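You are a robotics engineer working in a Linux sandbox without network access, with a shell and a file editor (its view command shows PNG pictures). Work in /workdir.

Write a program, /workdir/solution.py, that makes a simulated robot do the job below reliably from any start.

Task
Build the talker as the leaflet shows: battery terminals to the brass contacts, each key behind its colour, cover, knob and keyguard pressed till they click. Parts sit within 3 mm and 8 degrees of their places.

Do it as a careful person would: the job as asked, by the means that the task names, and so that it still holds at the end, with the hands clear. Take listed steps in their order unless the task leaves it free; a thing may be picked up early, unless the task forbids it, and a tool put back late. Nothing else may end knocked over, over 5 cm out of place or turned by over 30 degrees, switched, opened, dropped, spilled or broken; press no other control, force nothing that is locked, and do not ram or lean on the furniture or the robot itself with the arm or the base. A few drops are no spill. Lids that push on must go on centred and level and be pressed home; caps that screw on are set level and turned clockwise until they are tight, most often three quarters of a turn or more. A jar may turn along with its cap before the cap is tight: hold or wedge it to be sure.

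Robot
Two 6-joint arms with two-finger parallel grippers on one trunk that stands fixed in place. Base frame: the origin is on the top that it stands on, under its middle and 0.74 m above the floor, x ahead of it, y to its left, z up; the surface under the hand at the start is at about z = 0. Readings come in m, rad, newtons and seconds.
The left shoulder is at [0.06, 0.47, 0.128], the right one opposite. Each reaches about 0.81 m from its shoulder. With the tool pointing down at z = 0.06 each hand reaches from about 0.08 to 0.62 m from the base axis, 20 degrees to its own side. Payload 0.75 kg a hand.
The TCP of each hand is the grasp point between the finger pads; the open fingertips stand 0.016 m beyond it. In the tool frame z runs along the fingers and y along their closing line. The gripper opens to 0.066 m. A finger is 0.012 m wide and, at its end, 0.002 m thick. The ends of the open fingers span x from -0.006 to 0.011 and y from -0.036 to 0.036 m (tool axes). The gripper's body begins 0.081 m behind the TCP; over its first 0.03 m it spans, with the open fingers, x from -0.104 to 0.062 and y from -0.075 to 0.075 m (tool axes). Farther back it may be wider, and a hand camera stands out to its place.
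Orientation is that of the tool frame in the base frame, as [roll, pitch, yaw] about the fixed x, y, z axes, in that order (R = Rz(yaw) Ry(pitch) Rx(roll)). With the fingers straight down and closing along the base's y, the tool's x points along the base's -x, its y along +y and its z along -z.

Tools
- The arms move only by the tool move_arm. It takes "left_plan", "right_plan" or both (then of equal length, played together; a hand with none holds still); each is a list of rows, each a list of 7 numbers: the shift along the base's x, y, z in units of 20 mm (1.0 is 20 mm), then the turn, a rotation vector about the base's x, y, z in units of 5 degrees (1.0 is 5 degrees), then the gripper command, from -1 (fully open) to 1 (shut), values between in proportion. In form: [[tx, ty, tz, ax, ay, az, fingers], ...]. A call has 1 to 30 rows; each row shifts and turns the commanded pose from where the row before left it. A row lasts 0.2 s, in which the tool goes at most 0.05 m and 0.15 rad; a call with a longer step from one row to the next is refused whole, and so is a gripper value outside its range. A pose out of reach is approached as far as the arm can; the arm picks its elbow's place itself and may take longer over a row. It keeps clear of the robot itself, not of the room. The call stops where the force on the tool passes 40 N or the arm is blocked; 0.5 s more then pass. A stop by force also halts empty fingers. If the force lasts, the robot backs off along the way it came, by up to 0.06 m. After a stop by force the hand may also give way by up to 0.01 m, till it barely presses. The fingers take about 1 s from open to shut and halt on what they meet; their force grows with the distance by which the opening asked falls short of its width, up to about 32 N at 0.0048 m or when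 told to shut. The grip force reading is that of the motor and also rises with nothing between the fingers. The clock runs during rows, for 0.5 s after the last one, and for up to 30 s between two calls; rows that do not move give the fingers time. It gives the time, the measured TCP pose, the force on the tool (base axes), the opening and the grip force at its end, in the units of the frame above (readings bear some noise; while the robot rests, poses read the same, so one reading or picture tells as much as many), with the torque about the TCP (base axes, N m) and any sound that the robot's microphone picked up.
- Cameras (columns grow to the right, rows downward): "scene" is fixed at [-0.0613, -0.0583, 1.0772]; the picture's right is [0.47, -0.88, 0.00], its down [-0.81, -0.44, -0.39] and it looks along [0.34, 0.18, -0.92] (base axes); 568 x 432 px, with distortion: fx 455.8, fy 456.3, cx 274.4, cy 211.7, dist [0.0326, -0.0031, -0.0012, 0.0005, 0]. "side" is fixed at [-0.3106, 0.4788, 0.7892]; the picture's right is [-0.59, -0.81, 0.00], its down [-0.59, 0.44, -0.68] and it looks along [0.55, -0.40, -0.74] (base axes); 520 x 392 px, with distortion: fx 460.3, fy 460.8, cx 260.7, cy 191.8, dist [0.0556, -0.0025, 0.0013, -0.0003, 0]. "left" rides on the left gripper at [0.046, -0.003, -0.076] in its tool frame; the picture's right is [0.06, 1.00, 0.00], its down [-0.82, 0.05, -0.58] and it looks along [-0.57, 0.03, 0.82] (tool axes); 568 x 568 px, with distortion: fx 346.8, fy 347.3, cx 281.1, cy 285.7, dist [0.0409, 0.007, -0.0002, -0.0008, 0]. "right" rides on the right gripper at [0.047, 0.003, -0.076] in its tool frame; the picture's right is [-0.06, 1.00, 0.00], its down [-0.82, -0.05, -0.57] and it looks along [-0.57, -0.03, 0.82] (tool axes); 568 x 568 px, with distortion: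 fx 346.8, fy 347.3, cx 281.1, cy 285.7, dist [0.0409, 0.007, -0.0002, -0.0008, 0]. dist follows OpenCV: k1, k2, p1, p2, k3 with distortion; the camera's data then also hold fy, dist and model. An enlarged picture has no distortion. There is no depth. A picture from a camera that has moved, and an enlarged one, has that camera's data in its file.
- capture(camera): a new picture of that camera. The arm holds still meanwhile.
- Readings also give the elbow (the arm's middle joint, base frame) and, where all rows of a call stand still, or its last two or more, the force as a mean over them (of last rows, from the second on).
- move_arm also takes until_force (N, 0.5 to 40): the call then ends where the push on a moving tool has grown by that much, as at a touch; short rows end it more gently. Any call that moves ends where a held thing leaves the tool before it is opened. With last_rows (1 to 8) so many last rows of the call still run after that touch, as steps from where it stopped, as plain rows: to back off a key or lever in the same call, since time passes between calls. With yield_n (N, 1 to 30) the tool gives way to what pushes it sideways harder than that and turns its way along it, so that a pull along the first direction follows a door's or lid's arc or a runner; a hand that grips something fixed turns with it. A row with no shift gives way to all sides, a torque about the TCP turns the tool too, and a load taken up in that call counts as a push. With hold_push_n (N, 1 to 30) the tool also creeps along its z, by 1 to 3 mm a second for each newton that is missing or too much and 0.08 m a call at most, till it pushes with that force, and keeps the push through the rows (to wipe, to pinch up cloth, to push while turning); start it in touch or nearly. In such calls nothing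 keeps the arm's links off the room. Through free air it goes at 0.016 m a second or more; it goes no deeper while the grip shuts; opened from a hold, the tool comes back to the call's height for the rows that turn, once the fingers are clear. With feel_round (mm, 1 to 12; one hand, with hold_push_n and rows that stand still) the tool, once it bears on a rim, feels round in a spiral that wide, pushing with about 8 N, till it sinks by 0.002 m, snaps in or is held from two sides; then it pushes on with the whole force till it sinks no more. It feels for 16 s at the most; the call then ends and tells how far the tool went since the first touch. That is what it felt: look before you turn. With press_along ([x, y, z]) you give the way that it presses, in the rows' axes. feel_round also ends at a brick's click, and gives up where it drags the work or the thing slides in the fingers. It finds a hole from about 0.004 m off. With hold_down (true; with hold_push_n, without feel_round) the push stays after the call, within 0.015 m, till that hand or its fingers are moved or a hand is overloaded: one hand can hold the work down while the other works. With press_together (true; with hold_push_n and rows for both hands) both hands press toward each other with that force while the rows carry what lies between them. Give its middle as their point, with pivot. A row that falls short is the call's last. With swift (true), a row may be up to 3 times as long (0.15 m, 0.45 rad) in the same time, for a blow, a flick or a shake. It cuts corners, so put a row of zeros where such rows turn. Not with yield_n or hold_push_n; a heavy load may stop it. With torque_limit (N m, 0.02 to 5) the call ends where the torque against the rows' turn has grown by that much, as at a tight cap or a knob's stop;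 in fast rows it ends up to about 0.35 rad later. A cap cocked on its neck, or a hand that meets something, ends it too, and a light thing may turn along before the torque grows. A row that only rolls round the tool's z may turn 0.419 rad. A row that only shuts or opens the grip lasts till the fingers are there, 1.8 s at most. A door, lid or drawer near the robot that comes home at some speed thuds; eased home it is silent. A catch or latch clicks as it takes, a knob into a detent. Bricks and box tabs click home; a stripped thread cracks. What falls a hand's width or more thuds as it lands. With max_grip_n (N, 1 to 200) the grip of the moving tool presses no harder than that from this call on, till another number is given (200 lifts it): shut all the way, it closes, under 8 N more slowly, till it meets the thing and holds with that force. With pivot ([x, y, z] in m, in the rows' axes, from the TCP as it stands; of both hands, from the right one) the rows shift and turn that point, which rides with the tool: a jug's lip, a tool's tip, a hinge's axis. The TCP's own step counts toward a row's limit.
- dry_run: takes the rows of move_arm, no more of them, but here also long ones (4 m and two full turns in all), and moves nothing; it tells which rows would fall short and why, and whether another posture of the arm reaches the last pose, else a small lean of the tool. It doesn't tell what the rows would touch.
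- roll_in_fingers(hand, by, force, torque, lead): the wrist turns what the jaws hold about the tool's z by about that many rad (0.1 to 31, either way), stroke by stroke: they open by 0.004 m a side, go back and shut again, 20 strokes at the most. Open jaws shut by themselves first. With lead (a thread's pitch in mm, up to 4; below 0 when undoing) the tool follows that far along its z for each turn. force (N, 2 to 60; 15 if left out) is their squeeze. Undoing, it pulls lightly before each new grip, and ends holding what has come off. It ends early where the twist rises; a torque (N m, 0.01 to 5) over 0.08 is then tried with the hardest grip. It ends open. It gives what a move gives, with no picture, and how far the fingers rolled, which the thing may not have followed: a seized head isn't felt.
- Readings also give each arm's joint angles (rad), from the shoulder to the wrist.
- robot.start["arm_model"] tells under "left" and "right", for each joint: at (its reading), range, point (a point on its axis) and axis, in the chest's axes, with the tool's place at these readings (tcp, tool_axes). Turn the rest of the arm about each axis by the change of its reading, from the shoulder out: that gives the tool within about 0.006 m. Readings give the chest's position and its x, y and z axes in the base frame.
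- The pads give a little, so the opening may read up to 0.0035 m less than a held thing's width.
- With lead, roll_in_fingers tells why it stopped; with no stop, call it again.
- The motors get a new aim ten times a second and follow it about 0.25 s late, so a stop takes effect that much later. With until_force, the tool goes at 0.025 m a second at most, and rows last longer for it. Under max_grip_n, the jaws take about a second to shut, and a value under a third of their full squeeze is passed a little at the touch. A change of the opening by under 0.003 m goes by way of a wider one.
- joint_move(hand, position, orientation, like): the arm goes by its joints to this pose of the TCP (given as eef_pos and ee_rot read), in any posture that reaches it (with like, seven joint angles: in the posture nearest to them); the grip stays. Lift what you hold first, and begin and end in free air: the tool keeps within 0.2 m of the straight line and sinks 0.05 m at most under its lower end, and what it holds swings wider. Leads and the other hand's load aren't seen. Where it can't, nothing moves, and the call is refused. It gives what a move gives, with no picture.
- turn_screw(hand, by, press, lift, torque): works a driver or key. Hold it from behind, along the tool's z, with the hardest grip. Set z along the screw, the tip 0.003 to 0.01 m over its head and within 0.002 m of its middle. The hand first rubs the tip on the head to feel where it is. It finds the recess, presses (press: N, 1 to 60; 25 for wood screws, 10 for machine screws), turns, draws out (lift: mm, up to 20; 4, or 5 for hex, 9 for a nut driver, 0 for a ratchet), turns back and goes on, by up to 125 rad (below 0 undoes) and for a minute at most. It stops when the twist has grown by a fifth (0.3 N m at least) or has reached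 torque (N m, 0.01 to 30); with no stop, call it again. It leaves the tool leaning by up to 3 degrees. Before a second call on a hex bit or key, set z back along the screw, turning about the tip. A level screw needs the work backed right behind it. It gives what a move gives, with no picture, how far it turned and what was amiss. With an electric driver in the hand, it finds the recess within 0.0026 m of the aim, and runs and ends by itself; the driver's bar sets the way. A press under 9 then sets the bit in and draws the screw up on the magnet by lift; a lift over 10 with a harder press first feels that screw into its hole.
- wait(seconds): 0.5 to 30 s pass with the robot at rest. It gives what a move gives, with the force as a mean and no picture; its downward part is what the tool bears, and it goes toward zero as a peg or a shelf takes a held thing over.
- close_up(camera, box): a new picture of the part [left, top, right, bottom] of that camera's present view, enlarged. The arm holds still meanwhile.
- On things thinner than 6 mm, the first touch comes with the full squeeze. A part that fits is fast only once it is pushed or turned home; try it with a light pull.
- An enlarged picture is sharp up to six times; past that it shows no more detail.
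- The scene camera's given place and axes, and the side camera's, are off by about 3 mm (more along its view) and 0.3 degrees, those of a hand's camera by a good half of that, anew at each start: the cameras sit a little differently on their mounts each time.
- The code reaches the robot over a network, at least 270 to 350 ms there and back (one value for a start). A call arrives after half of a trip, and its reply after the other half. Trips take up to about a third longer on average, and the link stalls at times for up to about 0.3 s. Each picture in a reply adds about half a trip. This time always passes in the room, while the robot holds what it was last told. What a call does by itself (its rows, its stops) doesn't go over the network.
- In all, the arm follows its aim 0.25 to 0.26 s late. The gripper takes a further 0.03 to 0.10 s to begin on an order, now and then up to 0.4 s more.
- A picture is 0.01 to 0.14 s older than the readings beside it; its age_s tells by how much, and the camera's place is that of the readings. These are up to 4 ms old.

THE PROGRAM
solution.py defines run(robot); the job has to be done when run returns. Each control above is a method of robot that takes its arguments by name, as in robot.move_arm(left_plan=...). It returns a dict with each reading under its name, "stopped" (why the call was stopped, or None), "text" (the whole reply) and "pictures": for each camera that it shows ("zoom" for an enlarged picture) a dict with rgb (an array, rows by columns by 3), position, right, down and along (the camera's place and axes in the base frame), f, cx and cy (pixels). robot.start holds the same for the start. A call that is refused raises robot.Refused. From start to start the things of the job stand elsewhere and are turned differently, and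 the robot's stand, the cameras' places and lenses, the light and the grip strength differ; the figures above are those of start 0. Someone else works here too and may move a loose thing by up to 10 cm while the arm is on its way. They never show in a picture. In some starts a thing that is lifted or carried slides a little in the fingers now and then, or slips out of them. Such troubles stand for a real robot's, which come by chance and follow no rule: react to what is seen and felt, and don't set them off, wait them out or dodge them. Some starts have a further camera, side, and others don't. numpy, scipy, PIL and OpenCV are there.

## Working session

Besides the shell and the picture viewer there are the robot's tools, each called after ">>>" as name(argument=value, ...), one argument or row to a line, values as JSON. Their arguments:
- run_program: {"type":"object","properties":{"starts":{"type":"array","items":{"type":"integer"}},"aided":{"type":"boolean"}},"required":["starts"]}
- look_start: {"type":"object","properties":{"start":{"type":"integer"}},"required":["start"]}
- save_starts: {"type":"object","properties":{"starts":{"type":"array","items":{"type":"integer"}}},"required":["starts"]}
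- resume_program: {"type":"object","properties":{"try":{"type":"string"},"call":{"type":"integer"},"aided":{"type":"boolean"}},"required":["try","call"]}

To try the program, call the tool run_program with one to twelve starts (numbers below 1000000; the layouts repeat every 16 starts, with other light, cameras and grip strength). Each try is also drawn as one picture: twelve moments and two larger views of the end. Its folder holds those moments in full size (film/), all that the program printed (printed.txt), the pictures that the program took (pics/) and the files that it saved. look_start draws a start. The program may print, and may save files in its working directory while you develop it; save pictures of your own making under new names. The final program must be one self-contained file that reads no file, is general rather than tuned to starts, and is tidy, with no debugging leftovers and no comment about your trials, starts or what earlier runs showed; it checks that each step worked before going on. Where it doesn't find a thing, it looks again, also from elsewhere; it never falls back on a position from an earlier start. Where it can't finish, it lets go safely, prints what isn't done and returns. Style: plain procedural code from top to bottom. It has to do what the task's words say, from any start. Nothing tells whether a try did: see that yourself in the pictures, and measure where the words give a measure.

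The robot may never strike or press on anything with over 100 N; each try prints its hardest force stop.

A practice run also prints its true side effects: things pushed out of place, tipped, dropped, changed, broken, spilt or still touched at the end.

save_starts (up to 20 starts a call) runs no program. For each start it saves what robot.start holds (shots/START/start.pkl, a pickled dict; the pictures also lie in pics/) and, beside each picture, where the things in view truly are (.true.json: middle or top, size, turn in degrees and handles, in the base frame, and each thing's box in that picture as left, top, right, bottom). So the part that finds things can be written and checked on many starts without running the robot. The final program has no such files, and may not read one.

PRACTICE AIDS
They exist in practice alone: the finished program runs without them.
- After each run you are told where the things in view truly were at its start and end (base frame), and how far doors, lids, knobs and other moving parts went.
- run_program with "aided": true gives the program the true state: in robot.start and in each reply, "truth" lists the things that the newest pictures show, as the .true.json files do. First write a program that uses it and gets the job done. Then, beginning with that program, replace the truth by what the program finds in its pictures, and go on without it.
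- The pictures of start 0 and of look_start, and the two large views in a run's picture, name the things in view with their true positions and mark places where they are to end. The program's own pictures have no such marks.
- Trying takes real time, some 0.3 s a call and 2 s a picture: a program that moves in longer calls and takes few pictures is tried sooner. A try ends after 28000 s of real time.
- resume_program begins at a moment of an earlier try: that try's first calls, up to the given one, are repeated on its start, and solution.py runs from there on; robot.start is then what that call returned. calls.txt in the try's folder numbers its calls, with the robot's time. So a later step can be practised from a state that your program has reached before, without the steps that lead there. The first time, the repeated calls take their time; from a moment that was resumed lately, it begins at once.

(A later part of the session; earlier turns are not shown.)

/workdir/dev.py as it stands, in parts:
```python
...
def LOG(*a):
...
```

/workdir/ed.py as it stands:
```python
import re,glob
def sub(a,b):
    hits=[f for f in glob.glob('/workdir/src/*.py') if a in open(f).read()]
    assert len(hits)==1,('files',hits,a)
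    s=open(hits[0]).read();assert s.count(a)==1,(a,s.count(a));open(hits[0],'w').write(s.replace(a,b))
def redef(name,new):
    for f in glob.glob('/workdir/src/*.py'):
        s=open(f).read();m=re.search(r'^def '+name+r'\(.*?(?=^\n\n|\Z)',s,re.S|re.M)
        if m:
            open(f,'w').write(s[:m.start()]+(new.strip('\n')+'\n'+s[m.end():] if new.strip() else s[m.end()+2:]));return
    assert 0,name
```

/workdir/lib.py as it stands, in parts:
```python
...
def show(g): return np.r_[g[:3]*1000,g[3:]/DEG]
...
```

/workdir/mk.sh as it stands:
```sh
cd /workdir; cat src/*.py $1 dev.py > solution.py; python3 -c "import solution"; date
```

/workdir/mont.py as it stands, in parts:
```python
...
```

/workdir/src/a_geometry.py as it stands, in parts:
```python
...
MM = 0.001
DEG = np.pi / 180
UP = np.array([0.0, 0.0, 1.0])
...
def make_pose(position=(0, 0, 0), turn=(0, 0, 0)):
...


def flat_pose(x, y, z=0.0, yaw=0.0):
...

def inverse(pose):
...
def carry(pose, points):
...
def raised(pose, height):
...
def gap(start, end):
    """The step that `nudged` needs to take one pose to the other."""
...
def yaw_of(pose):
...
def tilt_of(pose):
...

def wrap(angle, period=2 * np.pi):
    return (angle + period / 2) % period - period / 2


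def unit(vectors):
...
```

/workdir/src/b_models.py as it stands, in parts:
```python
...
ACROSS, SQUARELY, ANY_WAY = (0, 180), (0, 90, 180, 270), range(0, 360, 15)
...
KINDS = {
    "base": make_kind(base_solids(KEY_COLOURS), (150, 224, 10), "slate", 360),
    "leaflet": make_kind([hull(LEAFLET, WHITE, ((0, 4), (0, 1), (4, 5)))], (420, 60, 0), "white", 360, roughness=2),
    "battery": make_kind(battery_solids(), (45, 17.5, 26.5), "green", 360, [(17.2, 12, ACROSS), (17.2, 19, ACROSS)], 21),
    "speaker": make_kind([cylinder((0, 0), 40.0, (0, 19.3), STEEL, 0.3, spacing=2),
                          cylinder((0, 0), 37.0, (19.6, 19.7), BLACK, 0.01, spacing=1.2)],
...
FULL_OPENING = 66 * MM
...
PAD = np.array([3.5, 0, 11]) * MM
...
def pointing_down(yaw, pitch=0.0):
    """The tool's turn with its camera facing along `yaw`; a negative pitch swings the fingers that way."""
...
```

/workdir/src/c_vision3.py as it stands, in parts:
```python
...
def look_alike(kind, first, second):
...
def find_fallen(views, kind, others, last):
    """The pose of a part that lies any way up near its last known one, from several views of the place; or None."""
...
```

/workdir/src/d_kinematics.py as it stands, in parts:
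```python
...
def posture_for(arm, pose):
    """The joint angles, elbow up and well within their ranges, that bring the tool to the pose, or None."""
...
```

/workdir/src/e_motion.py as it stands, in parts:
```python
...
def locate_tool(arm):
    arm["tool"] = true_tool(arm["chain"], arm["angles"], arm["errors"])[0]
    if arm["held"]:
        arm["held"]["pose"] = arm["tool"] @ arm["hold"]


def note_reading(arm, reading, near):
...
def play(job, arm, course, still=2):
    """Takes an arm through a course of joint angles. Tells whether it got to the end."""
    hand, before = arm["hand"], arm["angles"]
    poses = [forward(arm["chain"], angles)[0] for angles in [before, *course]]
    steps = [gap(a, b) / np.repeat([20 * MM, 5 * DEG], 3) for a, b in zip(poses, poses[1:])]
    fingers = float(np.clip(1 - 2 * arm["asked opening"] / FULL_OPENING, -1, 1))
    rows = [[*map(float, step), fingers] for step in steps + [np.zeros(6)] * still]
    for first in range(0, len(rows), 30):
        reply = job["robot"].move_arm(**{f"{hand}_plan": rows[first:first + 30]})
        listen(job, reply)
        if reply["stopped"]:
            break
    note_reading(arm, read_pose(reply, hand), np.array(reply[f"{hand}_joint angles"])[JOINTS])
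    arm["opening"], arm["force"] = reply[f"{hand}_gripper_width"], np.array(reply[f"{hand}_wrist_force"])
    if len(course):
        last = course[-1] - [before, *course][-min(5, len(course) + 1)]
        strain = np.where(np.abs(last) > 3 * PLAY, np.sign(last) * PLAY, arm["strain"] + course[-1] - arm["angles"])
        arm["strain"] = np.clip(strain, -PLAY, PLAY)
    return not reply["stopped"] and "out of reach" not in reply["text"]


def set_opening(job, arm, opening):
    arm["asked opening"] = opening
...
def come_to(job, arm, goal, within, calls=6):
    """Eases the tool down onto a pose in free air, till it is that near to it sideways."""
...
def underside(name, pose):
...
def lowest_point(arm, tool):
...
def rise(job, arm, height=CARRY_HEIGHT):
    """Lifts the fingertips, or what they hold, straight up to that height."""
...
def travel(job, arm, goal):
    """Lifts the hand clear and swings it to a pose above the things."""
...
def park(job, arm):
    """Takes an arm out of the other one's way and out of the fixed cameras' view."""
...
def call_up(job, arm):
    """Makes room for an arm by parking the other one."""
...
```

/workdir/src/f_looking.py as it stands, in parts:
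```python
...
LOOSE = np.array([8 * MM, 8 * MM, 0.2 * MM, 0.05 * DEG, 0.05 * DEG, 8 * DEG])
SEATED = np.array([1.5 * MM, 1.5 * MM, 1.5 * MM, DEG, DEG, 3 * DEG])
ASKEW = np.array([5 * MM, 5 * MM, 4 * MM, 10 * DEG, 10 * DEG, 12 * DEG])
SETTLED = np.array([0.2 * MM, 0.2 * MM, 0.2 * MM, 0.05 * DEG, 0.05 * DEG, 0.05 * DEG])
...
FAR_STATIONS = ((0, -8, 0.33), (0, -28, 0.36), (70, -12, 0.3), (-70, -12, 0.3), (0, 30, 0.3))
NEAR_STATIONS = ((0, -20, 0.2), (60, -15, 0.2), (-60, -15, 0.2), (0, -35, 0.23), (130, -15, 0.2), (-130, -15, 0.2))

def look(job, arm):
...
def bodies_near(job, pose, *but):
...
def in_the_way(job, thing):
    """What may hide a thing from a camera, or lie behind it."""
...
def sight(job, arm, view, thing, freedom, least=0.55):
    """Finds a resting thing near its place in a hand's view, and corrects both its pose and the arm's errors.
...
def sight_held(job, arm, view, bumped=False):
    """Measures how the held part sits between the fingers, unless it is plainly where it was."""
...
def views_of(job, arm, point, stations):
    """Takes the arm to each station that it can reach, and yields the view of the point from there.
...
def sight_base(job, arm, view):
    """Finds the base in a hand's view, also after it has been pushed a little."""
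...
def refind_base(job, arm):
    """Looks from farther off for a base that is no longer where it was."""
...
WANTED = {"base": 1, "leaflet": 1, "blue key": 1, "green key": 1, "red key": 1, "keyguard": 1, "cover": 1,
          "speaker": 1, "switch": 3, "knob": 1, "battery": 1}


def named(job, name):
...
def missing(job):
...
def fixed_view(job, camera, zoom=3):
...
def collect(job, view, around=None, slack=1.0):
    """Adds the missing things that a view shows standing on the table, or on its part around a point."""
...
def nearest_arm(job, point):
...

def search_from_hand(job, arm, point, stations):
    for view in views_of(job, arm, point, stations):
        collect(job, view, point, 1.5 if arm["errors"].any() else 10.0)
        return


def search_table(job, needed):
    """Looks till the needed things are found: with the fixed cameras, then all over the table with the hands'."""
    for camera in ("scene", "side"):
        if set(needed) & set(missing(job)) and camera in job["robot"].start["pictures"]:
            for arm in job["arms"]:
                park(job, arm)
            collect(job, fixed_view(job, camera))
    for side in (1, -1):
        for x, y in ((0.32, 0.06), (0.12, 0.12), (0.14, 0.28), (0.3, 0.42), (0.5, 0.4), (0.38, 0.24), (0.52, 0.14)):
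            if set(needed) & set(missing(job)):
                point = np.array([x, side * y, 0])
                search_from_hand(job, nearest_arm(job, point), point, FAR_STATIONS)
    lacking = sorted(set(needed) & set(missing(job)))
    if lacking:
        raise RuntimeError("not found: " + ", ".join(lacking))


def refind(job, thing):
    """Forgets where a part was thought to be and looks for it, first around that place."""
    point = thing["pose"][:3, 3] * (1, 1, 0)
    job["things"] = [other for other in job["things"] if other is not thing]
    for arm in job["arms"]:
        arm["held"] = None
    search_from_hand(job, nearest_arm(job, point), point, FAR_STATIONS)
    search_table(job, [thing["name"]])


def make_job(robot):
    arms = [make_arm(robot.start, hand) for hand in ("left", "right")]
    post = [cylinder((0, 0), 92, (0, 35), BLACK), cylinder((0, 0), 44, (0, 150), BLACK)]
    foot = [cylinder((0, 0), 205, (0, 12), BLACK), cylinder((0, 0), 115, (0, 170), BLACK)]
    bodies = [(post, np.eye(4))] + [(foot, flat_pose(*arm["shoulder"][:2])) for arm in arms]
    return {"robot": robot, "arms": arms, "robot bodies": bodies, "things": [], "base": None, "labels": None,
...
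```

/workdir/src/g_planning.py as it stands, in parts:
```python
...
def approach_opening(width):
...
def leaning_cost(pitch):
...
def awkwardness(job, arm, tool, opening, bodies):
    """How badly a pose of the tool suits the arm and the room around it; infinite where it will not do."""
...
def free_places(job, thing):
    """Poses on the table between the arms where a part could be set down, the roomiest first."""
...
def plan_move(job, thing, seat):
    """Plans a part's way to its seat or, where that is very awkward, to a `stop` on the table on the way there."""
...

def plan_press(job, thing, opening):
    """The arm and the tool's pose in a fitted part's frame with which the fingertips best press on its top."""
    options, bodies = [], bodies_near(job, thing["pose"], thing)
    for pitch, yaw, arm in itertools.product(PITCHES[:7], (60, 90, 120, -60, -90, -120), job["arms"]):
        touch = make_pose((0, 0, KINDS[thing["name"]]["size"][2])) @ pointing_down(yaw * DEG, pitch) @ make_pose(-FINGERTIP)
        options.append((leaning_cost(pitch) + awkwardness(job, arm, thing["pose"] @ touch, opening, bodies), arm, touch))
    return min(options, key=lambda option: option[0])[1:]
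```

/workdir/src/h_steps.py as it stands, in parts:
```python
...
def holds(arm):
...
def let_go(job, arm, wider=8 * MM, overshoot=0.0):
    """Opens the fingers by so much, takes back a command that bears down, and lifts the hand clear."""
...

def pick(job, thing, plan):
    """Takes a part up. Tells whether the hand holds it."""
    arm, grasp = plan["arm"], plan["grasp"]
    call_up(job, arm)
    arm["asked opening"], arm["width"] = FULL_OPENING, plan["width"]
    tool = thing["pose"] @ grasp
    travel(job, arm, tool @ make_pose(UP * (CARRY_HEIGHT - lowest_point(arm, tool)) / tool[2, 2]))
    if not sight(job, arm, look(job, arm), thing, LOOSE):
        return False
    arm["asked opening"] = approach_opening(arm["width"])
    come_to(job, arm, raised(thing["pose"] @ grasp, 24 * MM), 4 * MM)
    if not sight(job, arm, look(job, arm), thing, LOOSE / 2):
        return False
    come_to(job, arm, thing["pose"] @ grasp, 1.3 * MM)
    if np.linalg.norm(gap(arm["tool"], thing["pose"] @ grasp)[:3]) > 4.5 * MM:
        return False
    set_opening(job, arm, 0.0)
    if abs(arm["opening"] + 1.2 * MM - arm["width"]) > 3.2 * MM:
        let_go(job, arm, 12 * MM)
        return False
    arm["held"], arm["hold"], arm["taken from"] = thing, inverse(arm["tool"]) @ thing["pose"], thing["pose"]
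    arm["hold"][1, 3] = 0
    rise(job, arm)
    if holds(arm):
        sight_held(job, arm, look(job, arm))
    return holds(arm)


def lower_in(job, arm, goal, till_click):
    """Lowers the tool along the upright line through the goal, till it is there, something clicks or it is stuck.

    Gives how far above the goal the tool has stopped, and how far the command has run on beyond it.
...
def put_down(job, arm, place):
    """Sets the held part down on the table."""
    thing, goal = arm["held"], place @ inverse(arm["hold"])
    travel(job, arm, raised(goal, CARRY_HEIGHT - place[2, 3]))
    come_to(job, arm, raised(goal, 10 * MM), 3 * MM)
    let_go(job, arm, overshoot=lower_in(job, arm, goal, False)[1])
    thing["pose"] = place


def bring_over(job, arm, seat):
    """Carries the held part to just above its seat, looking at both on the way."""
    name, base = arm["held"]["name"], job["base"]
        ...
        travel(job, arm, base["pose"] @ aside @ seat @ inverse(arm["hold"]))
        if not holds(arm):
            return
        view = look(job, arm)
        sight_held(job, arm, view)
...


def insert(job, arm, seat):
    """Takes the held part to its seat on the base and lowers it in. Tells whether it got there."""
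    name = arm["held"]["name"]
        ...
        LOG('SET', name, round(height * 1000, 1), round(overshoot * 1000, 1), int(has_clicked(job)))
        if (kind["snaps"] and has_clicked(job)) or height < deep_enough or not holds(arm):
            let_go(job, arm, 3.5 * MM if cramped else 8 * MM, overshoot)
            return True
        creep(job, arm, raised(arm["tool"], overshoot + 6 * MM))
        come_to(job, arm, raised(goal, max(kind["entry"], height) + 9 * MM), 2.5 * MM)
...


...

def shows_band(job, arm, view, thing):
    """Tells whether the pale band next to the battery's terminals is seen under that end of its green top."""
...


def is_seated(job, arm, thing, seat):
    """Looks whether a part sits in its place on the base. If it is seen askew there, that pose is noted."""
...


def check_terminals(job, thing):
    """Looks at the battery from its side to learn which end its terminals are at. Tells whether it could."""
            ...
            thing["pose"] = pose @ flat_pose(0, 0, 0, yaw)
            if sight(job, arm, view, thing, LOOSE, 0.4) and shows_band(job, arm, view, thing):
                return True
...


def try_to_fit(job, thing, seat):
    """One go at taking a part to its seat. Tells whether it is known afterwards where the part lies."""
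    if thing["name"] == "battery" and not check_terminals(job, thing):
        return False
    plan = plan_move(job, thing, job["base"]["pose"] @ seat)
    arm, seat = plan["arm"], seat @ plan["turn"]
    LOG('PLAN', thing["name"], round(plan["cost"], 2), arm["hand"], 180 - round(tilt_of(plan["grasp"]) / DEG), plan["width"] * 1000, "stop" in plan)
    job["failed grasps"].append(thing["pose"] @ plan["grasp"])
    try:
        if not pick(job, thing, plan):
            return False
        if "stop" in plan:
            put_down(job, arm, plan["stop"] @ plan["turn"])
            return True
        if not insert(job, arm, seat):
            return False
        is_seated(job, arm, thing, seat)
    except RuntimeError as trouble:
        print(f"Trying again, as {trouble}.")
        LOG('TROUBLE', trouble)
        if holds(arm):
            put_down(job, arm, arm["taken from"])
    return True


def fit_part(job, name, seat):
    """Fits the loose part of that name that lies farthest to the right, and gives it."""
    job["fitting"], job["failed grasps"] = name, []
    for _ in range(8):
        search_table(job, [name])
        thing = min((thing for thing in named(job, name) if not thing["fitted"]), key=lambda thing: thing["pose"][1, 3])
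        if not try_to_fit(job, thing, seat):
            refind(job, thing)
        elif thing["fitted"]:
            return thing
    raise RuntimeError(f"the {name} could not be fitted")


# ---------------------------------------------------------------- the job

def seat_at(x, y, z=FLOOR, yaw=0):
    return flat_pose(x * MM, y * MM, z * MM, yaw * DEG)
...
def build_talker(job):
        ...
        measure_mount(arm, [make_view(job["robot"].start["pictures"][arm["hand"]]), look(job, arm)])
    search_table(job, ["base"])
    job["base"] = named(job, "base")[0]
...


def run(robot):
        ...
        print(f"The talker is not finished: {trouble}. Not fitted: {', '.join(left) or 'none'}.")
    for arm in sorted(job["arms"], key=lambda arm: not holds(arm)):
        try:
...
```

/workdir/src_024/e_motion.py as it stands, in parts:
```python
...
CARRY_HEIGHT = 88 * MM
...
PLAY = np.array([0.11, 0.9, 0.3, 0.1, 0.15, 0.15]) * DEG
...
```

```bash
cd /workdir && cat > e1.py <<'EOF'
from ed import *
sub('''def wrap(angle''','''def stands(pose):
    """Tells whether this is the pose of a thing that stands upright on the table."""
    return abs(pose[2, 3]) < 0.5 * MM and tilt_of(pose) < DEG


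def wrap(angle''')
sub('''NEAR_STATIONS = (''','''ROUND_STATIONS = ((0, -15, 0.26), (70, -15, 0.26), (-70, -15, 0.26), (0, 15, 0.26), (0, -38, 0.28), (0, -5, 0.22))
NEAR_STATIONS = (''')
redef('search_from_hand','''
def search_standing(job, point):
    """Takes one look from a hand for the missing things that stand around a point."""
    arm = nearest_arm(job, point)
    for view in itertools.islice(views_of(job, arm, point, FAR_STATIONS), 1):
        collect(job, view, point, 1.5 if arm["errors"].any() else 10.0)


def search_fallen(job, name, last):
    """Looks from several sides for a part that has fallen from its last known pose."""
    point, kind, views = last[:3, 3] * (1, 1, 0), KINDS[name], []
    arm = nearest_arm(job, point)
    for view in itertools.islice(views_of(job, arm, point, ROUND_STATIONS), 3):
        sight(job, arm, view, job["base"], SETTLED)
        views.append(view)
    pose = find_fallen(views, kind, bodies_near(job, last), last) if views else None
    if pose is not None:
        upright = flat_pose(*pose[:2, 3], 0, yaw_of(pose))
        is_upright = np.abs(carry(pose, kind["corners"]) - carry(upright, kind["corners"])).max() < 5 * MM
        job["things"].append({"name": name, "pose": upright if is_upright else pose, "fitted": False})
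''')
redef('search_table','''
def search_table(job, name):
    """Looks till all things of that name are found: with the fixed cameras, then all over with the hands'."""
    for camera in ("scene", "side"):
        if name in missing(job) and camera in job["robot"].start["pictures"]:
            for arm in job["arms"]:
                park(job, arm)
            collect(job, fixed_view(job, camera))
    for side, (x, y) in itertools.product((1, -1), SEARCH_POINTS):
        if name in missing(job):
            search_standing(job, np.array([x, side * y, 0]))
    if name in missing(job):
        if not job["vacant"]:
            raise RuntimeError(f"the {name} cannot be found")
        job["vacant"] = []
        search_table(job, name)
''')
sub('''"speaker": 1, "switch": 3, "knob": 1, "battery": 1}
''','''"speaker": 1, "switch": 3, "knob": 1, "battery": 1}
SEARCH_POINTS = ((0.32, 0.06), (0.12, 0.12), (0.14, 0.28), (0.3, 0.42), (0.5, 0.4), (0.38, 0.24), (0.52, 0.14))
''')
redef('refind','''
def refind(job, thing):
    """Forgets where a part was thought to be and looks for it around that place."""
    name, last, point = thing["name"], thing["pose"], thing["pose"][:3, 3] * (1, 1, 0)
    job["things"] = [other for other in job["things"] if other is not thing]
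    for arm in job["arms"]:
        arm["held"] = None
    if stands(last):
        search_standing(job, point)
    if name in missing(job):
        search_fallen(job, name, last)
    if name in missing(job):
        search_standing(job, point)
        job["vacant"].append((name, point))
''')
sub('search_table(job, ["base"])','search_table(job, "base")')
sub('''def plan_press(''','''def rescue_grasps(job, thing):
    """The ways to grasp a part about its middle, however it lies, the easiest first."""
    kind, bodies, plans = KINDS[thing["name"]], in_the_way(job, thing), []
    yaws = np.array(SQUARELY if kind["symmetry"] else ANY_WAY) * DEG
    for yaw, pitch, back in itertools.product(yaws, wrap(np.array(ANY_WAY) * DEG), np.array([3, 7, 12]) * MM):
        grasp = make_pose(kind["size"] * UP / 2) @ pointing_down(yaw, pitch) @ make_pose(-PAD - back * UP)
        tool, width = thing["pose"] @ grasp, np.ptp(kind["corners"] @ grasp[:3, 1])
        if 3 * back < width < 60 * MM and tilt_of(tool) > 125 * DEG and abs(tool[2, 1]) < np.sin(35 * DEG):
            cost = leaning_cost(np.pi - tilt_of(tool)) + leaning_cost(pitch) + back / (4 * MM)
            plans += [{"cost": cost + awkwardness(job, arm, tool, approach_opening(width), bodies), "arm": arm,
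                       "grasp": grasp, "width": width, "pitch": pitch, "turn": np.eye(4)} for arm in job["arms"]]
    return sorted((plan for plan in plans if plan["cost"] < np.inf), key=lambda plan: plan["cost"])


def plan_rescue(job, thing):
    """Plans a fallen part's way to a `stop` on the table, where it is set down as upright as the hand can turn it."""
    best, name = {"cost": np.inf}, thing["name"]
    places = [(place, bodies_near(job, place, thing)) for place in free_places(job, thing)[:6]]
    yaws = np.array(ACROSS if KINDS[name]["size"].max() > 0.1 else ANY_WAY[::3]) * DEG
    for plan, (place, bodies), yaw in itertools.product(rescue_grasps(job, thing)[:16], places, yaws):
        if plan["cost"] + 1 < best["cost"]:
            stop = place @ pointing_down(yaw, np.clip(plan["pitch"], -45 * DEG, 45 * DEG)) @ inverse(plan["grasp"])
            stop[:3, 3] = *place[:2, 3], stop[2, 3] - underside(name, stop)
            cost = plan["cost"] + awkwardness(job, plan["arm"], stop @ plan["grasp"], FULL_OPENING, bodies)
            best = min(best, {**plan, "cost": cost, "stop": stop}, key=lambda plan: plan["cost"])
    if best["cost"] == np.inf:
        raise RuntimeError(f"no hand can take up the fallen {name}")
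    return best


def plan_press(''')
redef('pick','''
def pick(job, thing, plan):
    """Takes a part up. Tells whether the hand holds it."""
    arm, grasp, fallen = plan["arm"], plan["grasp"], not stands(thing["pose"])
    call_up(job, arm)
    arm["asked opening"], arm["width"] = FULL_OPENING, plan["width"]
    tool, freedom = thing["pose"] @ grasp, ASKEW / 2 if fallen else LOOSE
    lift = max(CARRY_HEIGHT - lowest_point(arm, tool), 50 * MM)
    backed_off = tool @ make_pose(UP * lift / tool[2, 2])
    travel(job, arm, raised(tool, lift) if posture_for(arm, backed_off) is None else backed_off)
    if not sight(job, arm, look(job, arm), thing, freedom) and not fallen:
        return False
    arm["asked opening"] = approach_opening(arm["width"])
    upward_between_fingers = unit(UP - tool[2, 1] * tool[:3, 1])
    come_to(job, arm, make_pose(24 * MM * upward_between_fingers) @ thing["pose"] @ grasp, 4 * MM)
    if not sight(job, arm, look(job, arm), thing, freedom / 2) and not fallen:
        return False
    come_to(job, arm, thing["pose"] @ grasp, 1.3 * MM)
    if np.linalg.norm(gap(arm["tool"], thing["pose"] @ grasp)[:3]) > 4.5 * MM:
        return False
    set_opening(job, arm, 0.0)
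    if abs(arm["opening"] + 1.2 * MM - arm["width"]) > (8 if fallen else 3.2) * MM:
        let_go(job, arm, 12 * MM)
        return False
    arm["held"], arm["hold"], arm["taken from"] = thing, inverse(arm["tool"]) @ thing["pose"], thing["pose"]
    arm["hold"][1, 3] = 0
    rise(job, arm)
    if holds(arm) and not fallen:
        sight_held(job, arm, look(job, arm))
    return holds(arm)
''')
sub('travel(job, arm, raised(goal, CARRY_HEIGHT - place[2, 3]))','travel(job, arm, raised(goal, CARRY_HEIGHT - lowest_point(arm, goal)))')
redef('is_seated','''
def check_seat(job, arm, thing, seat):
    """Looks whether a part sits in its place on the base, and notes it as fitted or as askew.

    Tells whether it is seen there at all.
    """
    pose, seen, thing["fitted"] = thing["pose"], False, True
    for view in itertools.islice(views_of(job, arm, carry(job["base"]["pose"], seat[:3, 3]), NEAR_STATIONS), 3):
        thing["pose"] = job["base"]["pose"] @ seat
        if not sight_base(job, arm, view):
            refind_base(job, arm)
        elif sight(job, arm, view, thing, SEATED, 0.5) or sight(job, arm, view, thing, ASKEW, 0.5):
            miss = gap(job["base"]["pose"] @ seat, thing["pose"])
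            LOG('SEATED', thing["name"], show(miss))
            in_place = np.linalg.norm(miss[:3]) < 2.8 * MM and np.linalg.norm(miss[3:]) < 6 * DEG
            if in_place and (thing["name"] != "battery" or shows_band(job, view, thing)):
                return True
            pose, seen = thing["pose"], True
    thing["fitted"], thing["pose"] = False, pose
    return seen
''')
sub('def shows_band(job, arm, view, thing)','def shows_band(job, view, thing)')
sub('and shows_band(job, arm, view, thing):','and shows_band(job, view, thing):')
redef('try_to_fit','''
def try_to_fit(job, thing, seat):
    """One go at taking a part to its seat. Tells whether it is known afterwards where the part lies."""
    fallen = not stands(thing["pose"])
    if thing["name"] == "battery" and not fallen and not check_terminals(job, thing):
        return False
    plan = plan_rescue(job, thing) if fallen else plan_move(job, thing, job["base"]["pose"] @ seat)
    arm, seat = plan["arm"], seat @ plan["turn"]
    LOG('PLAN', thing["name"], round(plan["cost"], 2), arm["hand"], 180 - round(tilt_of(plan["grasp"]) / DEG), plan["width"] * 1000, "stop" in plan, 'RESCUE' * fallen)
    job["failed grasps"].append(thing["pose"] @ plan["grasp"])
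    try:
        if not pick(job, thing, plan):
            return False
        if "stop" not in plan:
            return insert(job, arm, seat) and check_seat(job, arm, thing, seat)
        put_down(job, arm, plan["stop"] @ plan["turn"])
    except RuntimeError as trouble:
        print(f"Trying again, as {trouble}.")
        LOG('TROUBLE', trouble)
        if holds(arm):
            put_down(job, arm, arm["taken from"])
    return stands(thing["pose"]) and not fallen
''')
redef('fit_part','''
def fit_part(job, name, seat):
    """Fits a loose part of that name, a fallen one first or else the one farthest to the right, and gives it."""
    job["fitting"], job["failed grasps"] = name, []
    for _ in range(12):
        search_table(job, name)
        loose = [thing for thing in named(job, name) if not thing["fitted"]]
        thing = min(loose, key=lambda thing: (stands(thing["pose"]), thing["pose"][1, 3]))
        if look_alike(KINDS[name], thing["pose"], job["base"]["pose"] @ seat):
            check_seat(job, nearest_arm(job, thing["pose"][:3, 3]), thing, seat)
        if not thing["fitted"] and not try_to_fit(job, thing, seat):
            refind(job, thing)
        elif thing["fitted"]:
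            return thing
    raise RuntimeError(f"the {name} could not be fitted")
''')
EOF
python3 e1.py && bash mk.sh && cat t10.py vw.py lib.py | head -120; cat runs/024_start1111/log.txt | grep -n '!!' | head
```

```text
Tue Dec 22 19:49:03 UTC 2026
from lib import *
import sys
def truth_job(s,rng=None):
    st=pickle.load(open(f'shots/{s}/start.pkl','rb'))
    class R: start=st
    job=make_job(R);T={}
    for f in glob.glob(f'shots/{s}/pics/*true*'):
        for t in json.load(open(f))['things']: T[(t['name'],tuple(t['centre']))]=t
    for f in glob.glob(f'runs/0[01][09]_start{s}/log.pkl'):
        for t in pickle.load(open(f,'rb'))[1]:
            if sum(k[0]==t['name'] for k in T)<WANTED[NAMES.get(t['name'],t['name'])]: T[(t['name'],tuple(t['centre']))]=t
    for t in T.values():
        n=NAMES.get(t['name'],t['name']);yaw=t['yaw']*DEG+(np.pi/2 if n=='base' else 0)
        if rng is not None and n in('battery','switch'): yaw=rng.uniform(-np.pi,np.pi)
        pose=flat_pose(*t['centre'][:2],0,yaw)
        if n=='leaflet': pose=pose@flat_pose(0,-0.066)
        job['things'].append(dict(name=n,pose=pose,fitted=False,sense=1))
    job['base']=named(job,'base')[0]
    if rng is not None:
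        for a in job['arms']: a['errors']=rng.normal(size=22)*ERROR_SPREAD*0.8
    return job
if __name__=='__main__':
  rng=np.random.default_rng(int(sys.argv[1])) if sys.argv[1]!='-' else None
  for s in map(int,sys.argv[2:]):
    job=truth_job(s,rng);t0=time.time();line=''
    for name,seat in leaflet_steps(['blue','green','red']):
        loose=[t for t in named(job,name) if not t['fitted']]
        if not loose: line+=f' {name[:3]}:-';continue
        th=min(loose,key=lambda t:t['pose'][1,3])
        try:
            p=plan_move(job,th,job['base']['pose']@seat)
            if p['cost']>2: line+=f" {name[:3]}:{p['cost']:.1f}{p['arm']['hand'][0]}{180-round(tilt_of(p['grasp'])/DEG)}{'R' if 'stop' in p else ''}{'s' if p['width']<0.01 else ''}"
        except RuntimeError as e: line+=f' {name[:3]}:FAIL'
        th['pose'],th['fitted']=job['base']['pose']@seat,True
    print(s,f'{time.time()-t0:.0f}s',line,flush=True)
from lib import *
import sys
def loadv(run):
    f=open(f'runs/{run}/views.pkl','rb');V=[]
    while True:
        try: e=pickle.load(f)
        except EOFError: return V
        V+=e if isinstance(e,list) else [e]
def asview(e): return dict(image=e['image'].astype(np.float32),f=e['f'],centre=e['centre'],pose=e['pose'])
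def oth(e): return [(KINDS[n]['solids'],p) for n,p in e['others'] if np.linalg.norm(p[:3,3]-e['fit'][:3,3])<0.3]+finger_bodies(e['tool'],e['opening'])
if __name__=='__main__':
    V=loadv(sys.argv[1]);ims=[];size=int(sys.argv[3])
    for a in sys.argv[4:]:
        i=int(a.rstrip('rcb'));E=[e for e in V if e['id']==i];e=([x for x in E if (x['name']=='base')==('b' in a)] or E)[-1];v=asview(e)
        crop=None;sc=1
        if 'c' in a:
            px=to_pixels(v,carry(e['fit'],np.concatenate([s['edges'][:,:3] for s in KINDS[e['name']]['solids']])));c=(px.min(0)+px.max(0))/2;r=min((px.max(0)-px.min(0)).max()/2+22,284);c=np.clip(c,r,568-r)
            crop=[*(c-r),*(c+r)];sc=size/(2*r)
        v2=dict(v,image=255*(v['image']/255)**0.75)
        ims.append(overlay(v2,[] if 'r' in a else [(KINDS[e['name']]['solids'],e['fit'])],oth(e),sc,crop))
    mont.mont(ims,'pics/m.png',int(sys.argv[2]),size)
import glob,pickle,json,time
for _f in sorted(glob.glob('/workdir/src/*.py')):
    exec(compile(open(_f).read(),_f,'exec'))
from PIL import Image
import mont
np.set_printoptions(precision=2,suppress=True,linewidth=170)
def overlay(view,bodies,others=[],scale=1,crop=None):
    im=np.clip(view['image'],0,255).astype(np.uint8)
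    im=cv2.resize(im,None,fx=scale,fy=scale,interpolation=cv2.INTER_CUBIC)
    for i,(s,p) in enumerate(bodies):
        e=visible_edges(view,s,p,others+[b for j,b in enumerate(bodies) if j!=i])
        if len(e['points'])==0: continue
        off,st=find_edges(view,e,p,2)
        px=(to_pixels(view,carry(p,e['points']))+0.5)*scale-0.5
        for q,o,t,ol in zip(px,off,st,e['crisp']>0.5):
            c=((0,255,0) if ol else (0,255,255)) if abs(o)<1.2 and t>3 else (255,0,255)
            cv2.circle(im,(int(q[0]*16),int(q[1]*16)),14,c,-1,cv2.LINE_AA,4)
    if crop is not None:
        im=im[max(0,int(crop[1]*scale)):int(crop[3]*scale),max(0,int(crop[0]*scale)):int(crop[2]*scale)]
    return np.ascontiguousarray(im)
def read_pose_(r,h):
    return make_pose(r[h+'_eef_pos'],Rotation.from_euler('xyz',r[h+'_ee_rot']).as_rotvec())
def show(g): return np.r_[g[:3]*1000,g[3:]/DEG]
import os
if os.path.exists('/workdir/pics/m.png'): os.remove('/workdir/pics/m.png')
NAMES={'block battery':'battery','small speaker':'speaker','key switch':'switch','speaker cover':'cover','volume knob':'knob','talker base':'base'}
def plot(series,w=300,h=200,title=''):
    im=np.full((h,w,3),255,np.uint8);X=np.concatenate([s[0] for s in series]);Y=np.concatenate([s[1] for s in series])
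    x0,x1,y0,y1=X.min(),X.max()+1e-9,Y.min(),Y.max()+1e-9
    P=lambda x,y:(int(8+(x-x0)/(x1-x0)*(w-16)),int(h-14-(y-y0)/(y1-y0)*(h-32)))
    if y0<0<y1: cv2.line(im,P(x0,0),P(x1,0),(200,200,200))
    for (x,y,l),c in zip(series,[(220,0,0),(0,0,220),(0,150,0),(200,120,0),(150,0,150),(0,150,150)]*3):
        pts=[P(a,b) for a,b in zip(x,y)]
        for p in pts: cv2.circle(im,p,2,c,-1)
        if l: cv2.polylines(im,[np.array(pts)],False,c)
    cv2.putText(im,f'{title} y[{y0:.2f},{y1:.2f}]',(2,11),0,0.36,(0,0,0));cv2.putText(im,f'x[{x0:.2f},{x1:.2f}]',(2,h-3),0,0.36,(0,0,0));cv2.rectangle(im,(0,0),(w-1,h-1),(0,0,0))
    return im
def loadpic(f):
    d=json.load(open(f[:-4]+'.json'));d['rgb']=np.array(Image.open(f).convert('RGB'));return d
def fixed(run,cam,first):
    Z=[f for f in sorted(glob.glob(f'runs/{run}/pics/*_zoom.png')) if int(os.path.basename(f)[:3])>=first][:9]
    return join_tiles(loadpic(f'runs/{run}/pics/000_{cam}.png'),[loadpic(f) for f in Z],3)
62:   !! 66 move_arm stopped in row 8 (left hand): the held thing left the tool; the commanded pose is now the measured one []
123:   !! 119 move_arm None ['heard: snap']
156:   !! 148 move_arm None ['heard: snap']
352:   !! 321 move_arm stopped in row 22 (right hand): the held thing left the tool; the commanded pose is now the measured one []
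```

```bash
cd /workdir && grep -A3 -h "left the tool" runs/*/log.txt | cut -c1-170; grep -h '!!' runs/02*/log.txt | grep -v "heard: snap" | sed 's/[0-9.]\+/N/g' | sort | uniq -c | sort -rn | cut -c1-220
```

```text
   !! 316 move_arm stopped in row 11 (right hand): the held thing left the tool; the commanded pose is now the measured one []
   creep 316 dz 88.0 z 125.5 miss [-0.8 -0.1  0.6  0.3 -0.2  0.5] F [-2.9 -1.1 -1.2]
REFIND 316 keyguard [ 396.8 -255.4   87.4]
 travel 317 right [ 333.2 -299.9  235.1] miss [-0.6 -2.1  6.9  1.7 -1.4 -0.4] q [ 0.6 -0.1  1.7 -0.1  1.5  0.0] t 685
--
   !! 66 move_arm stopped in row 8 (left hand): the held thing left the tool; the commanded pose is now the measured one []
   creep 66 dz 88.0 z 87.3 miss [-2.8 -0.3 25.3 -0.0  0.4 -0.6] F [ 1.2 -0.4  4.6]
   creep 67 dz 25.3 z 91.3 miss [ 4.1 -0.8 21.2 -0.4 -2.0  0.0] F [-0.6  0.6 -5.4]
   creep 68 dz 21.2 z 111.4 miss [-1.1  1.4  1.1  0.0 -0.3  0.3] F [ 0.1  0.0 -6.9]
--
   !! 321 move_arm stopped in row 22 (right hand): the held thing left the tool; the commanded pose is now the measured one []
 travel 321 right [342.3  22.8 125.9] miss [-3.7  4.0 10.3  2.1  0.7 -0.2] q [ 1.0  0.7  0.9  0.1  1.4 -0.6] t 915
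REFIND 321 keyguard [346.4  15.5  77.8]
 travel 323 right [ 300.2 -490.1  278.0] miss [  0.3   0.8 -16.6   0.9   1.9  -0.3] q [-0.1 -0.4  1.7  0.0  1.8 -0.1] t 924
     18    !! N move_arm None ['hardest press of base, trunk or arm so far: N N']
      6    !! N move_arm stopped in row N (right hand): the arm was blocked (upper arm on something outside); the commanded pose is now the measured one ['the right upper arm leant on something, up to N N', 'hardest pres
      5    !! N move_arm None ['the right upper arm leant on something, up to N N', 'hardest press of base, trunk or arm so far: N N']
      3    !! N move_arm None ['heard: pop']
      2    !! N move_arm stopped in row N (right hand): the held thing left the tool; the commanded pose is now the measured one []
      2    !! N move_arm None ["left hand out of reach, approached as far as the arm can: row N (row N: the arm would meet the robot's body; s"]
      1    !! N move_arm stopped in row N (left hand): the held thing left the tool; the commanded pose is now the measured one []
```

```bash
cd /workdir && cat > e1.py <<'EOF'
from ed import *
sub('''        arm["strain"] = np.clip(strain, -PLAY, PLAY)
''','''        arm["strain"] = np.clip(strain, -PLAY, PLAY)
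    if arm["held"] and (arm["opening"] < 0.5 * arm["width"] or "left the tool" in (reply["stopped"] or "")):
        name, arm["held"] = arm["held"]["name"], None
        raise RuntimeError(f"the {name} has slipped out of the fingers")
''')
redef('holds','')
sub('''    if holds(arm) and not fallen:
        sight_held(job, arm, look(job, arm))
    return holds(arm)
''','''    if not fallen:
        sight_held(job, arm, look(job, arm))
    return True
''')
sub('''        if not holds(arm):
            return
        view''','''        view''')
sub('''        if not holds(arm):
            return False
        view''','''        view''')
sub('''height < deep_enough or not holds(arm):
            let_go(job, arm, 3.5 * MM if cramped else 8 * MM, overshoot)
            return True
''','''height < deep_enough:
            let_go(job, arm, 3.5 * MM if cramped else 8 * MM, overshoot)
            return
''')
sub('"""Takes the held part to its seat on the base and lowers it in. Tells whether it got there."""','"""Takes the held part to its seat on the base, lowers it in and lets go."""')
sub('''            return insert(job, arm, seat) and check_seat(job, arm, thing, seat)
''','''            insert(job, arm, seat)
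            return check_seat(job, arm, thing, seat)
''')
sub('''        if holds(arm):
            put_down(job, arm, arm["taken from"])
    return stands''','''        if arm["held"]:
            put_down(job, arm, arm["taken from"])
        rise(job, arm)
    return stands''')
sub('key=lambda arm: not holds(arm))','key=lambda arm: not arm["held"])')
sub('''            if holds(arm):
''','''            if arm["held"]:
''')
sub('''    for arm in job["arms"]:
        arm["held"] = None
    if stands''','''    if stands''')
EOF
python3 e1.py; grep -n "holds(" src/*.py; head -12 src/h_steps.py
sed -i 's/^from PIL import Image/from PIL import Image\ndef LOG(*a): print(*a)/' lib.py
sed -i "s/centre=e\['centre'\],pose=e\['pose'\])/centre=e['centre'],pose=e['pose'],fingers=[])/" vw.py
nproc; (python3 t10.py - 0 1 2 3 4 5 6 7 > o1.txt &  python3 t10.py - 8 9 10 11 12 13 14 15 > o2.txt; wait; cat o1.txt o2.txt)
```

```text
# ---------------------------------------------------------------- taking, seating and pressing

def let_go(job, arm, wider=8 * MM, overshoot=0.0):
    """Opens the fingers by so much, takes back a command that bears down, and lifts the hand clear."""
    arm["held"], arm["asked opening"] = None, min(max(arm["opening"], arm["width"]) + wider, FULL_OPENING)
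    eased = arm["angles"] + np.linalg.pinv(forward(arm["chain"], arm["angles"])[1])[:, 2] * 0.5 * overshoot
    play(job, arm, [eased], still=4)
    rise(job, arm)


def pick(job, thing, plan):
    """Takes a part up. Tells whether the hand holds it."""
2
0 12s  kno:2.8l20 swi:3.6l20s swi:4.1l20s blu:2.5r20
1 13s  kno:4.4l30 swi:2.8r10s
2 13s  spe:3.8l20 kno:4.4l30 swi:3.2l20
3 13s  kno:2.8l20 swi:2.6l10 blu:2.5r20
4 11s  spe:2.8l20 cov:2.1l20 kno:5.0l30 swi:2.9r20 swi:2.2l10
5 11s  spe:2.9l20 kno:5.0l30 swi:3.2r20 swi:2.0l10
6 11s  spe:2.7l10 kno:2.8l20 swi:2.6l10 blu:2.5r20
7 11s  kno:2.8l20 swi:2.6l10s blu:2.5r20Traceback (most recent call last):
  File "/workdir/t10.py", line 25, in <module>
    job=truth_job(s,rng);t0=time.time();line=''
  File "/workdir/t10.py", line 18, in truth_job
    job['base']=named(job,'base')[0]
                ~~~~~~~~~~~~~~~~~^^^
IndexError: list index out of range
```

```bash
cd /workdir && ls shots/8/pics shots/9/pics; (python3 t10.py 1 9 10 11 > o1.txt &  python3 t10.py 2 12 13 14 15 > o2.txt; wait; cat o1.txt o2.txt)
```

```text
shots/8/pics:
000_left.json
000_left.png
000_left.true.json
000_right.json
000_right.png
000_right.true.json
000_scene.json
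000_scene.png
000_scene.true.json
000_side.json
000_side.png
000_side.true.json

shots/9/pics:
000_left.json
000_left.png
000_left.true.json
000_right.json
000_right.png
000_right.true.json
000_scene.json
000_scene.png
000_scene.true.json
000_side.json
000_side.png
000_side.true.json
9 11s  kno:4.4l30 swi:3.3l20
12 11s  kno:2.5l20 blu:2.5r20
13 8s  spe:3.0l10 kno:4.0l20 swi:3.6l20
14 7s  kno:4.3l30 swi:2.0r0
15 9s  kno:2.6l20 swi:3.1l10 swi:3.2l20Traceback (most recent call last):
  File "/workdir/t10.py", line 25, in <module>
    job=truth_job(s,rng);t0=time.time();line=''
  File "/workdir/t10.py", line 18, in truth_job
    job['base']=named(job,'base')[0]
                ~~~~~~~~~~~~~~~~~^^^
IndexError: list index out of range
```

```bash
cd /workdir && cat > exp21.py <<'EOF'


# ---- dev only: lets go of parts on the way, to try the recovery
_DROP = {'dice': None, 'when': None}
_play0, _fit0, _fallen0 = play, fit_part, find_fallen
def play(job, arm, course, still=2):
    if arm['held'] and len(course) > 4 and _DROP['when'] is not None:
        if _DROP['when'] < 1:
            part, _DROP['when'] = course[:max(1, int(_DROP['when'] * len(course) + 1))], None
            _play0(job, arm, part, 0)
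            held, arm['held'] = arm['held'], None
            LOG('DROP', job['robot'].n, held['name'], held['pose'][:3, 3] * 1000)
            arm['asked opening'] = min(arm['opening'] + 6 * MM, FULL_OPENING); _play0(job, arm, [], 3)
            arm['held'], arm['asked opening'] = held, 0.0
            return _play0(job, arm, [], 5)
        _DROP['when'] -= 1
    return _play0(job, arm, course, still)
def fit_part(job, name, seat):
    _DROP['job'] = job
    if _DROP['dice'] is None: _DROP['dice'] = np.random.default_rng(int(abs(job['base']['pose'][0, 3]) * 1e9))
    d = _DROP['dice']
    _DROP['when'] = d.uniform(0.6, 2.0) if d.uniform() < 0.5 else None
    try: return _fit0(job, name, seat)
    except RuntimeError as e:
        LOG('GAVE UP', name, e)
        if KINDS[name]['snaps']: raise
def find_fallen(views, kind, others, last):
    job = _DROP['job']; name = job['fitting']; pose = _fallen0(views, kind, others, last)
    truth = [t for t in (job['robot'].truth or []) if t['name'].endswith(name)]
    LOG('TRUTH', job['robot'].n, [(np.array(t['centre']) * 1000, t.get('yaw')) for t in truth], 'mine', None if pose is None else carry(pose, kind['size'] * UP / 2) * 1000)
    with open('fallen.pkl', 'ab') as out:
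        pickle.dump(dict(n=job['robot'].n, name=name, last=last, others=others, truth=truth, pose=pose,
            views=[{**{k: v[k] for k in ('pose', 'f', 'centre', 'fingers')}, 'image': np.clip(v['image'] + .5, 0, 255).astype(np.uint8)} for v in views]), out)
    return pose
EOF
bash mk.sh exp21.py
```

```text
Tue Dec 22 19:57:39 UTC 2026
```

>>> run_program(
  starts=[0,1,2,3],
  aided=true,
)

```text
start 0: the program ran to its end; ended at 1621 s after 667 calls; force stops 0; side effects: none; picture: runs/025_start0/film.png
truly, at the start (base frame, m): block battery middle [0.297, 0.178, 0.013], turned -71.0 degrees; small speaker middle [0.295, 0.305, 0.01], turned 171.0 degrees; key switch middle [0.591, 0.237, 0.013], turned -97.0 degrees; blue key middle [0.157, -0.242, 0.013], turned -92.0 degrees; key switch middle [0.178, -0.052, 0.013], turned 155.0 degrees; green key middle [0.183, -0.341, 0.013], turned -103.0 degrees; key switch middle [0.095, 0.35, 0.013], turned 150.0 degrees; red key middle [0.2, -0.144, 0.013], turned -109.0 degrees; speaker cover middle [0.398, 0.265, 0.017], turned -90.0 degrees; volume knob middle [0.198, 0.336, 0.01], turned 6.0 degrees; keyguard middle [0.364, -0.265, 0.014], turned -92.0 degrees; talker base middle [0.317, 0.02, 0.028], turned -90.0 degrees; leaflet middle [0.583, -0.085, 0.133], turned -79.0 degrees
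truly, at the end (base frame, m): block battery middle [0.359, 0.078, 0.023], turned -89.0 degrees; small speaker middle [0.359, 0.002, 0.02], turned 111.0 degrees; key switch middle [0.293, 0.018, 0.026], turned -90.0 degrees; blue key middle [0.294, 0.088, 0.041], turned 144.0 degrees; key switch middle [0.293, -0.048, 0.023], turned -90.0 degrees; green key middle [0.188, 0.244, 0.021], turned -139.0 degrees; key switch middle [0.293, 0.088, 0.023], turned -180.0 degrees; red key middle [0.294, -0.049, 0.041], turned 113.0 degrees; speaker cover middle [0.359, 0.02, 0.027], turned -90.0 degrees; volume knob middle [0.359, -0.054, 0.054], turned 164.0 degrees; keyguard middle [0.293, 0.02, 0.024], turned 90.0 degrees
Trying again, as the battery has slipped out of the fingers.
Trying again, as the speaker has slipped out of the fingers.
Trying again, as the knob has slipped out of the fingers.
Trying again, as the switch has slipped out of the fingers.
Trying again, as the green key has slipped out of the fingers.
Trying again, as the red key has slipped out of the fingers.
Trying again, as the keyguard has slipped out of the fingers.
The talker is built.

start 1: the program ran to its end; ended at 1425 s after 563 calls; force stops 0; side effects: none; picture: runs/025_start1/film.png
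truly, at the start (base frame, m): block battery middle [0.1, 0.12, 0.013], turned -128.0 degrees; small speaker middle [0.107, -0.109, 0.01], turned -98.0 degrees; key switch middle [0.161, 0.213, 0.013], turned -137.0 degrees; blue key middle [0.121, -0.242, 0.013], turned 148.0 degrees; key switch middle [0.419, -0.035, 0.013], turned 55.0 degrees; green key middle [0.192, -0.409, 0.013], turned -68.0 degrees; key switch middle [0.239, 0.22, 0.013], turned -17.0 degrees; red key middle [0.202, -0.212, 0.013], turned -108.0 degrees; speaker cover middle [0.437, 0.247, 0.017], turned -62.0 degrees; volume knob middle [0.293, 0.315, 0.01], turned -167.0 degrees; keyguard middle [0.369, -0.274, 0.014], turned -91.0 degrees; talker base middle [0.267, -0.03, 0.028], turned -90.0 degrees; leaflet middle [0.556, -0.096, 0.133], turned -88.0 degrees
truly, at the end (base frame, m): block battery middle [0.309, 0.028, 0.023], turned -89.0 degrees; small speaker middle [0.309, -0.047, 0.02], turned -130.0 degrees; key switch middle [0.161, 0.213, 0.013], turned -137.0 degrees; blue key middle [0.121, -0.242, 0.013], turned 148.0 degrees; key switch middle [0.419, -0.035, 0.013], turned 55.0 degrees; green key middle [0.192, -0.409, 0.013], turned -68.0 degrees; key switch middle [0.239, 0.22, 0.013], turned -17.0 degrees; red key middle [0.202, -0.212, 0.013], turned -108.0 degrees; speaker cover middle [0.309, -0.03, 0.027], turned -90.0 degrees; volume knob middle [0.101, 0.001, 0.011], turned 44.0 degrees; keyguard middle [0.369, -0.274, 0.014], turned -91.0 degrees
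Trying again, as the battery has slipped out of the fingers.
Trying again, as the cover has slipped out of the fingers.
Trying again, as the knob has slipped out of the fingers.
Trying again, as the knob does not go in.
Trying again, as the right hand finds no free way.
Trying again, as the knob does not go in.
Trying again, as the knob does not go in.
The talker is not finished: the knob could not be fitted. Not fitted: blue key, green key, red key, keyguard, switch, knob.

start 2: the program ran to its end; ended at 1417 s after 549 calls; force stops 0; side effects: none; picture: runs/025_start2/film.png
truly, at the start (base frame, m): block battery middle [0.202, 0.136, 0.013], turned -46.0 degrees; small speaker middle [0.024, 0.093, 0.01], turned 14.0 degrees; key switch middle [0.208, 0.271, 0.013], turned 122.0 degrees; blue key middle [0.116, -0.214, 0.013], turned -65.0 degrees; key switch middle [0.205, 0.202, 0.013], turned -94.0 degrees; green key middle [0.221, -0.428, 0.013], turned -61.0 degrees; key switch middle [0.387, 0.04, 0.013], turned -1.0 degrees; red key middle [0.133, -0.101, 0.013], turned -99.0 degrees; speaker cover middle [0.342, 0.264, 0.017], turned -93.0 degrees; volume knob middle [0.238, 0.316, 0.01], turned -92.0 degrees; keyguard middle [0.337, -0.341, 0.014], turned -75.0 degrees; talker base middle [0.267, -0.03, 0.028], turned -90.0 degrees; leaflet middle [0.551, -0.012, 0.133], turned -92.0 degrees
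truly, at the end (base frame, m): block battery middle [0.309, 0.028, 0.023], turned -90.0 degrees; small speaker middle [0.309, -0.048, 0.02], turned -15.0 degrees; key switch middle [0.243, 0.039, 0.023], turned -180.0 degrees; blue key middle [0.242, 0.039, 0.041], turned -110.0 degrees; key switch middle [0.243, -0.029, 0.023], turned -90.0 degrees; green key middle [0.242, -0.029, 0.041], turned -37.0 degrees; key switch middle [0.243, -0.098, 0.023], turned 90.0 degrees; red key middle [0.242, -0.098, 0.041], turned -124.0 degrees; speaker cover middle [0.309, -0.03, 0.027], turned -90.0 degrees; volume knob middle [0.309, -0.104, 0.054], turned 43.0 degrees; keyguard middle [0.243, -0.03, 0.024], turned 90.0 degrees
Trying again, as the battery has slipped out of the fingers.
Trying again, as the cover has slipped out of the fingers.
Trying again, as the switch has slipped out of the fingers.
Trying again, as the switch has slipped out of the fingers.
Trying again, as the green key has slipped out of the fingers.
Trying again, as the red key has slipped out of the fingers.
Trying again, as the keyguard has slipped out of the fingers.
The talker is built.

start 3: the program ran to its end; ended at 603 s after 224 calls; force stops 0; side effects: none; picture: runs/025_start3/film.png
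truly, at the start (base frame, m): block battery middle [0.14, 0.18, 0.013], turned -99.0 degrees; small speaker middle [0.138, 0.064, 0.01], turned -37.0 degrees; key switch middle [0.248, 0.278, 0.013], turned -62.0 degrees; blue key middle [0.144, -0.218, 0.013], turned -59.0 degrees; key switch middle [0.265, 0.209, 0.013], turned -18.0 degrees; green key middle [0.204, -0.336, 0.013], turned -69.0 degrees; key switch middle [0.194, 0.128, 0.013], turned -104.0 degrees; red key middle [0.284, -0.183, 0.013], turned -157.0 degrees; speaker cover middle [0.397, 0.326, 0.017], turned -96.0 degrees; volume knob middle [0.29, 0.336, 0.01], turned 135.0 degrees; keyguard middle [0.385, -0.263, 0.014], turned -95.0 degrees; talker base middle [0.317, 0.02, 0.028], turned -90.0 degrees; leaflet middle [0.587, -0.043, 0.133], turned -95.0 degrees
truly, at the end (base frame, m): block battery middle [0.358, 0.079, 0.023], turned -90.0 degrees; small speaker middle [0.358, 0.002, 0.02], turned -22.0 degrees; key switch middle [0.248, 0.278, 0.013], turned -62.0 degrees; blue key middle [0.144, -0.218, 0.013], turned -59.0 degrees; key switch middle [0.265, 0.209, 0.013], turned -18.0 degrees; green key middle [0.204, -0.336, 0.013], turned -69.0 degrees; key switch middle [0.194, 0.128, 0.013], turned -104.0 degrees; red key middle [0.284, -0.183, 0.013], turned -157.0 degrees; speaker cover middle [0.358, 0.02, 0.027], turned -90.0 degrees; volume knob middle [0.091, 0.126, 0.011], turned 38.0 degrees; keyguard middle [0.385, -0.263, 0.014], turned -95.0 degrees
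Trying again, as the battery has slipped out of the fingers.
Trying again, as the knob has slipped out of the fingers.
The talker is not finished: row 7 steps farther than a row can; nothing moved. Not fitted: blue key, green key, red key, keyguard, switch, knob.
```

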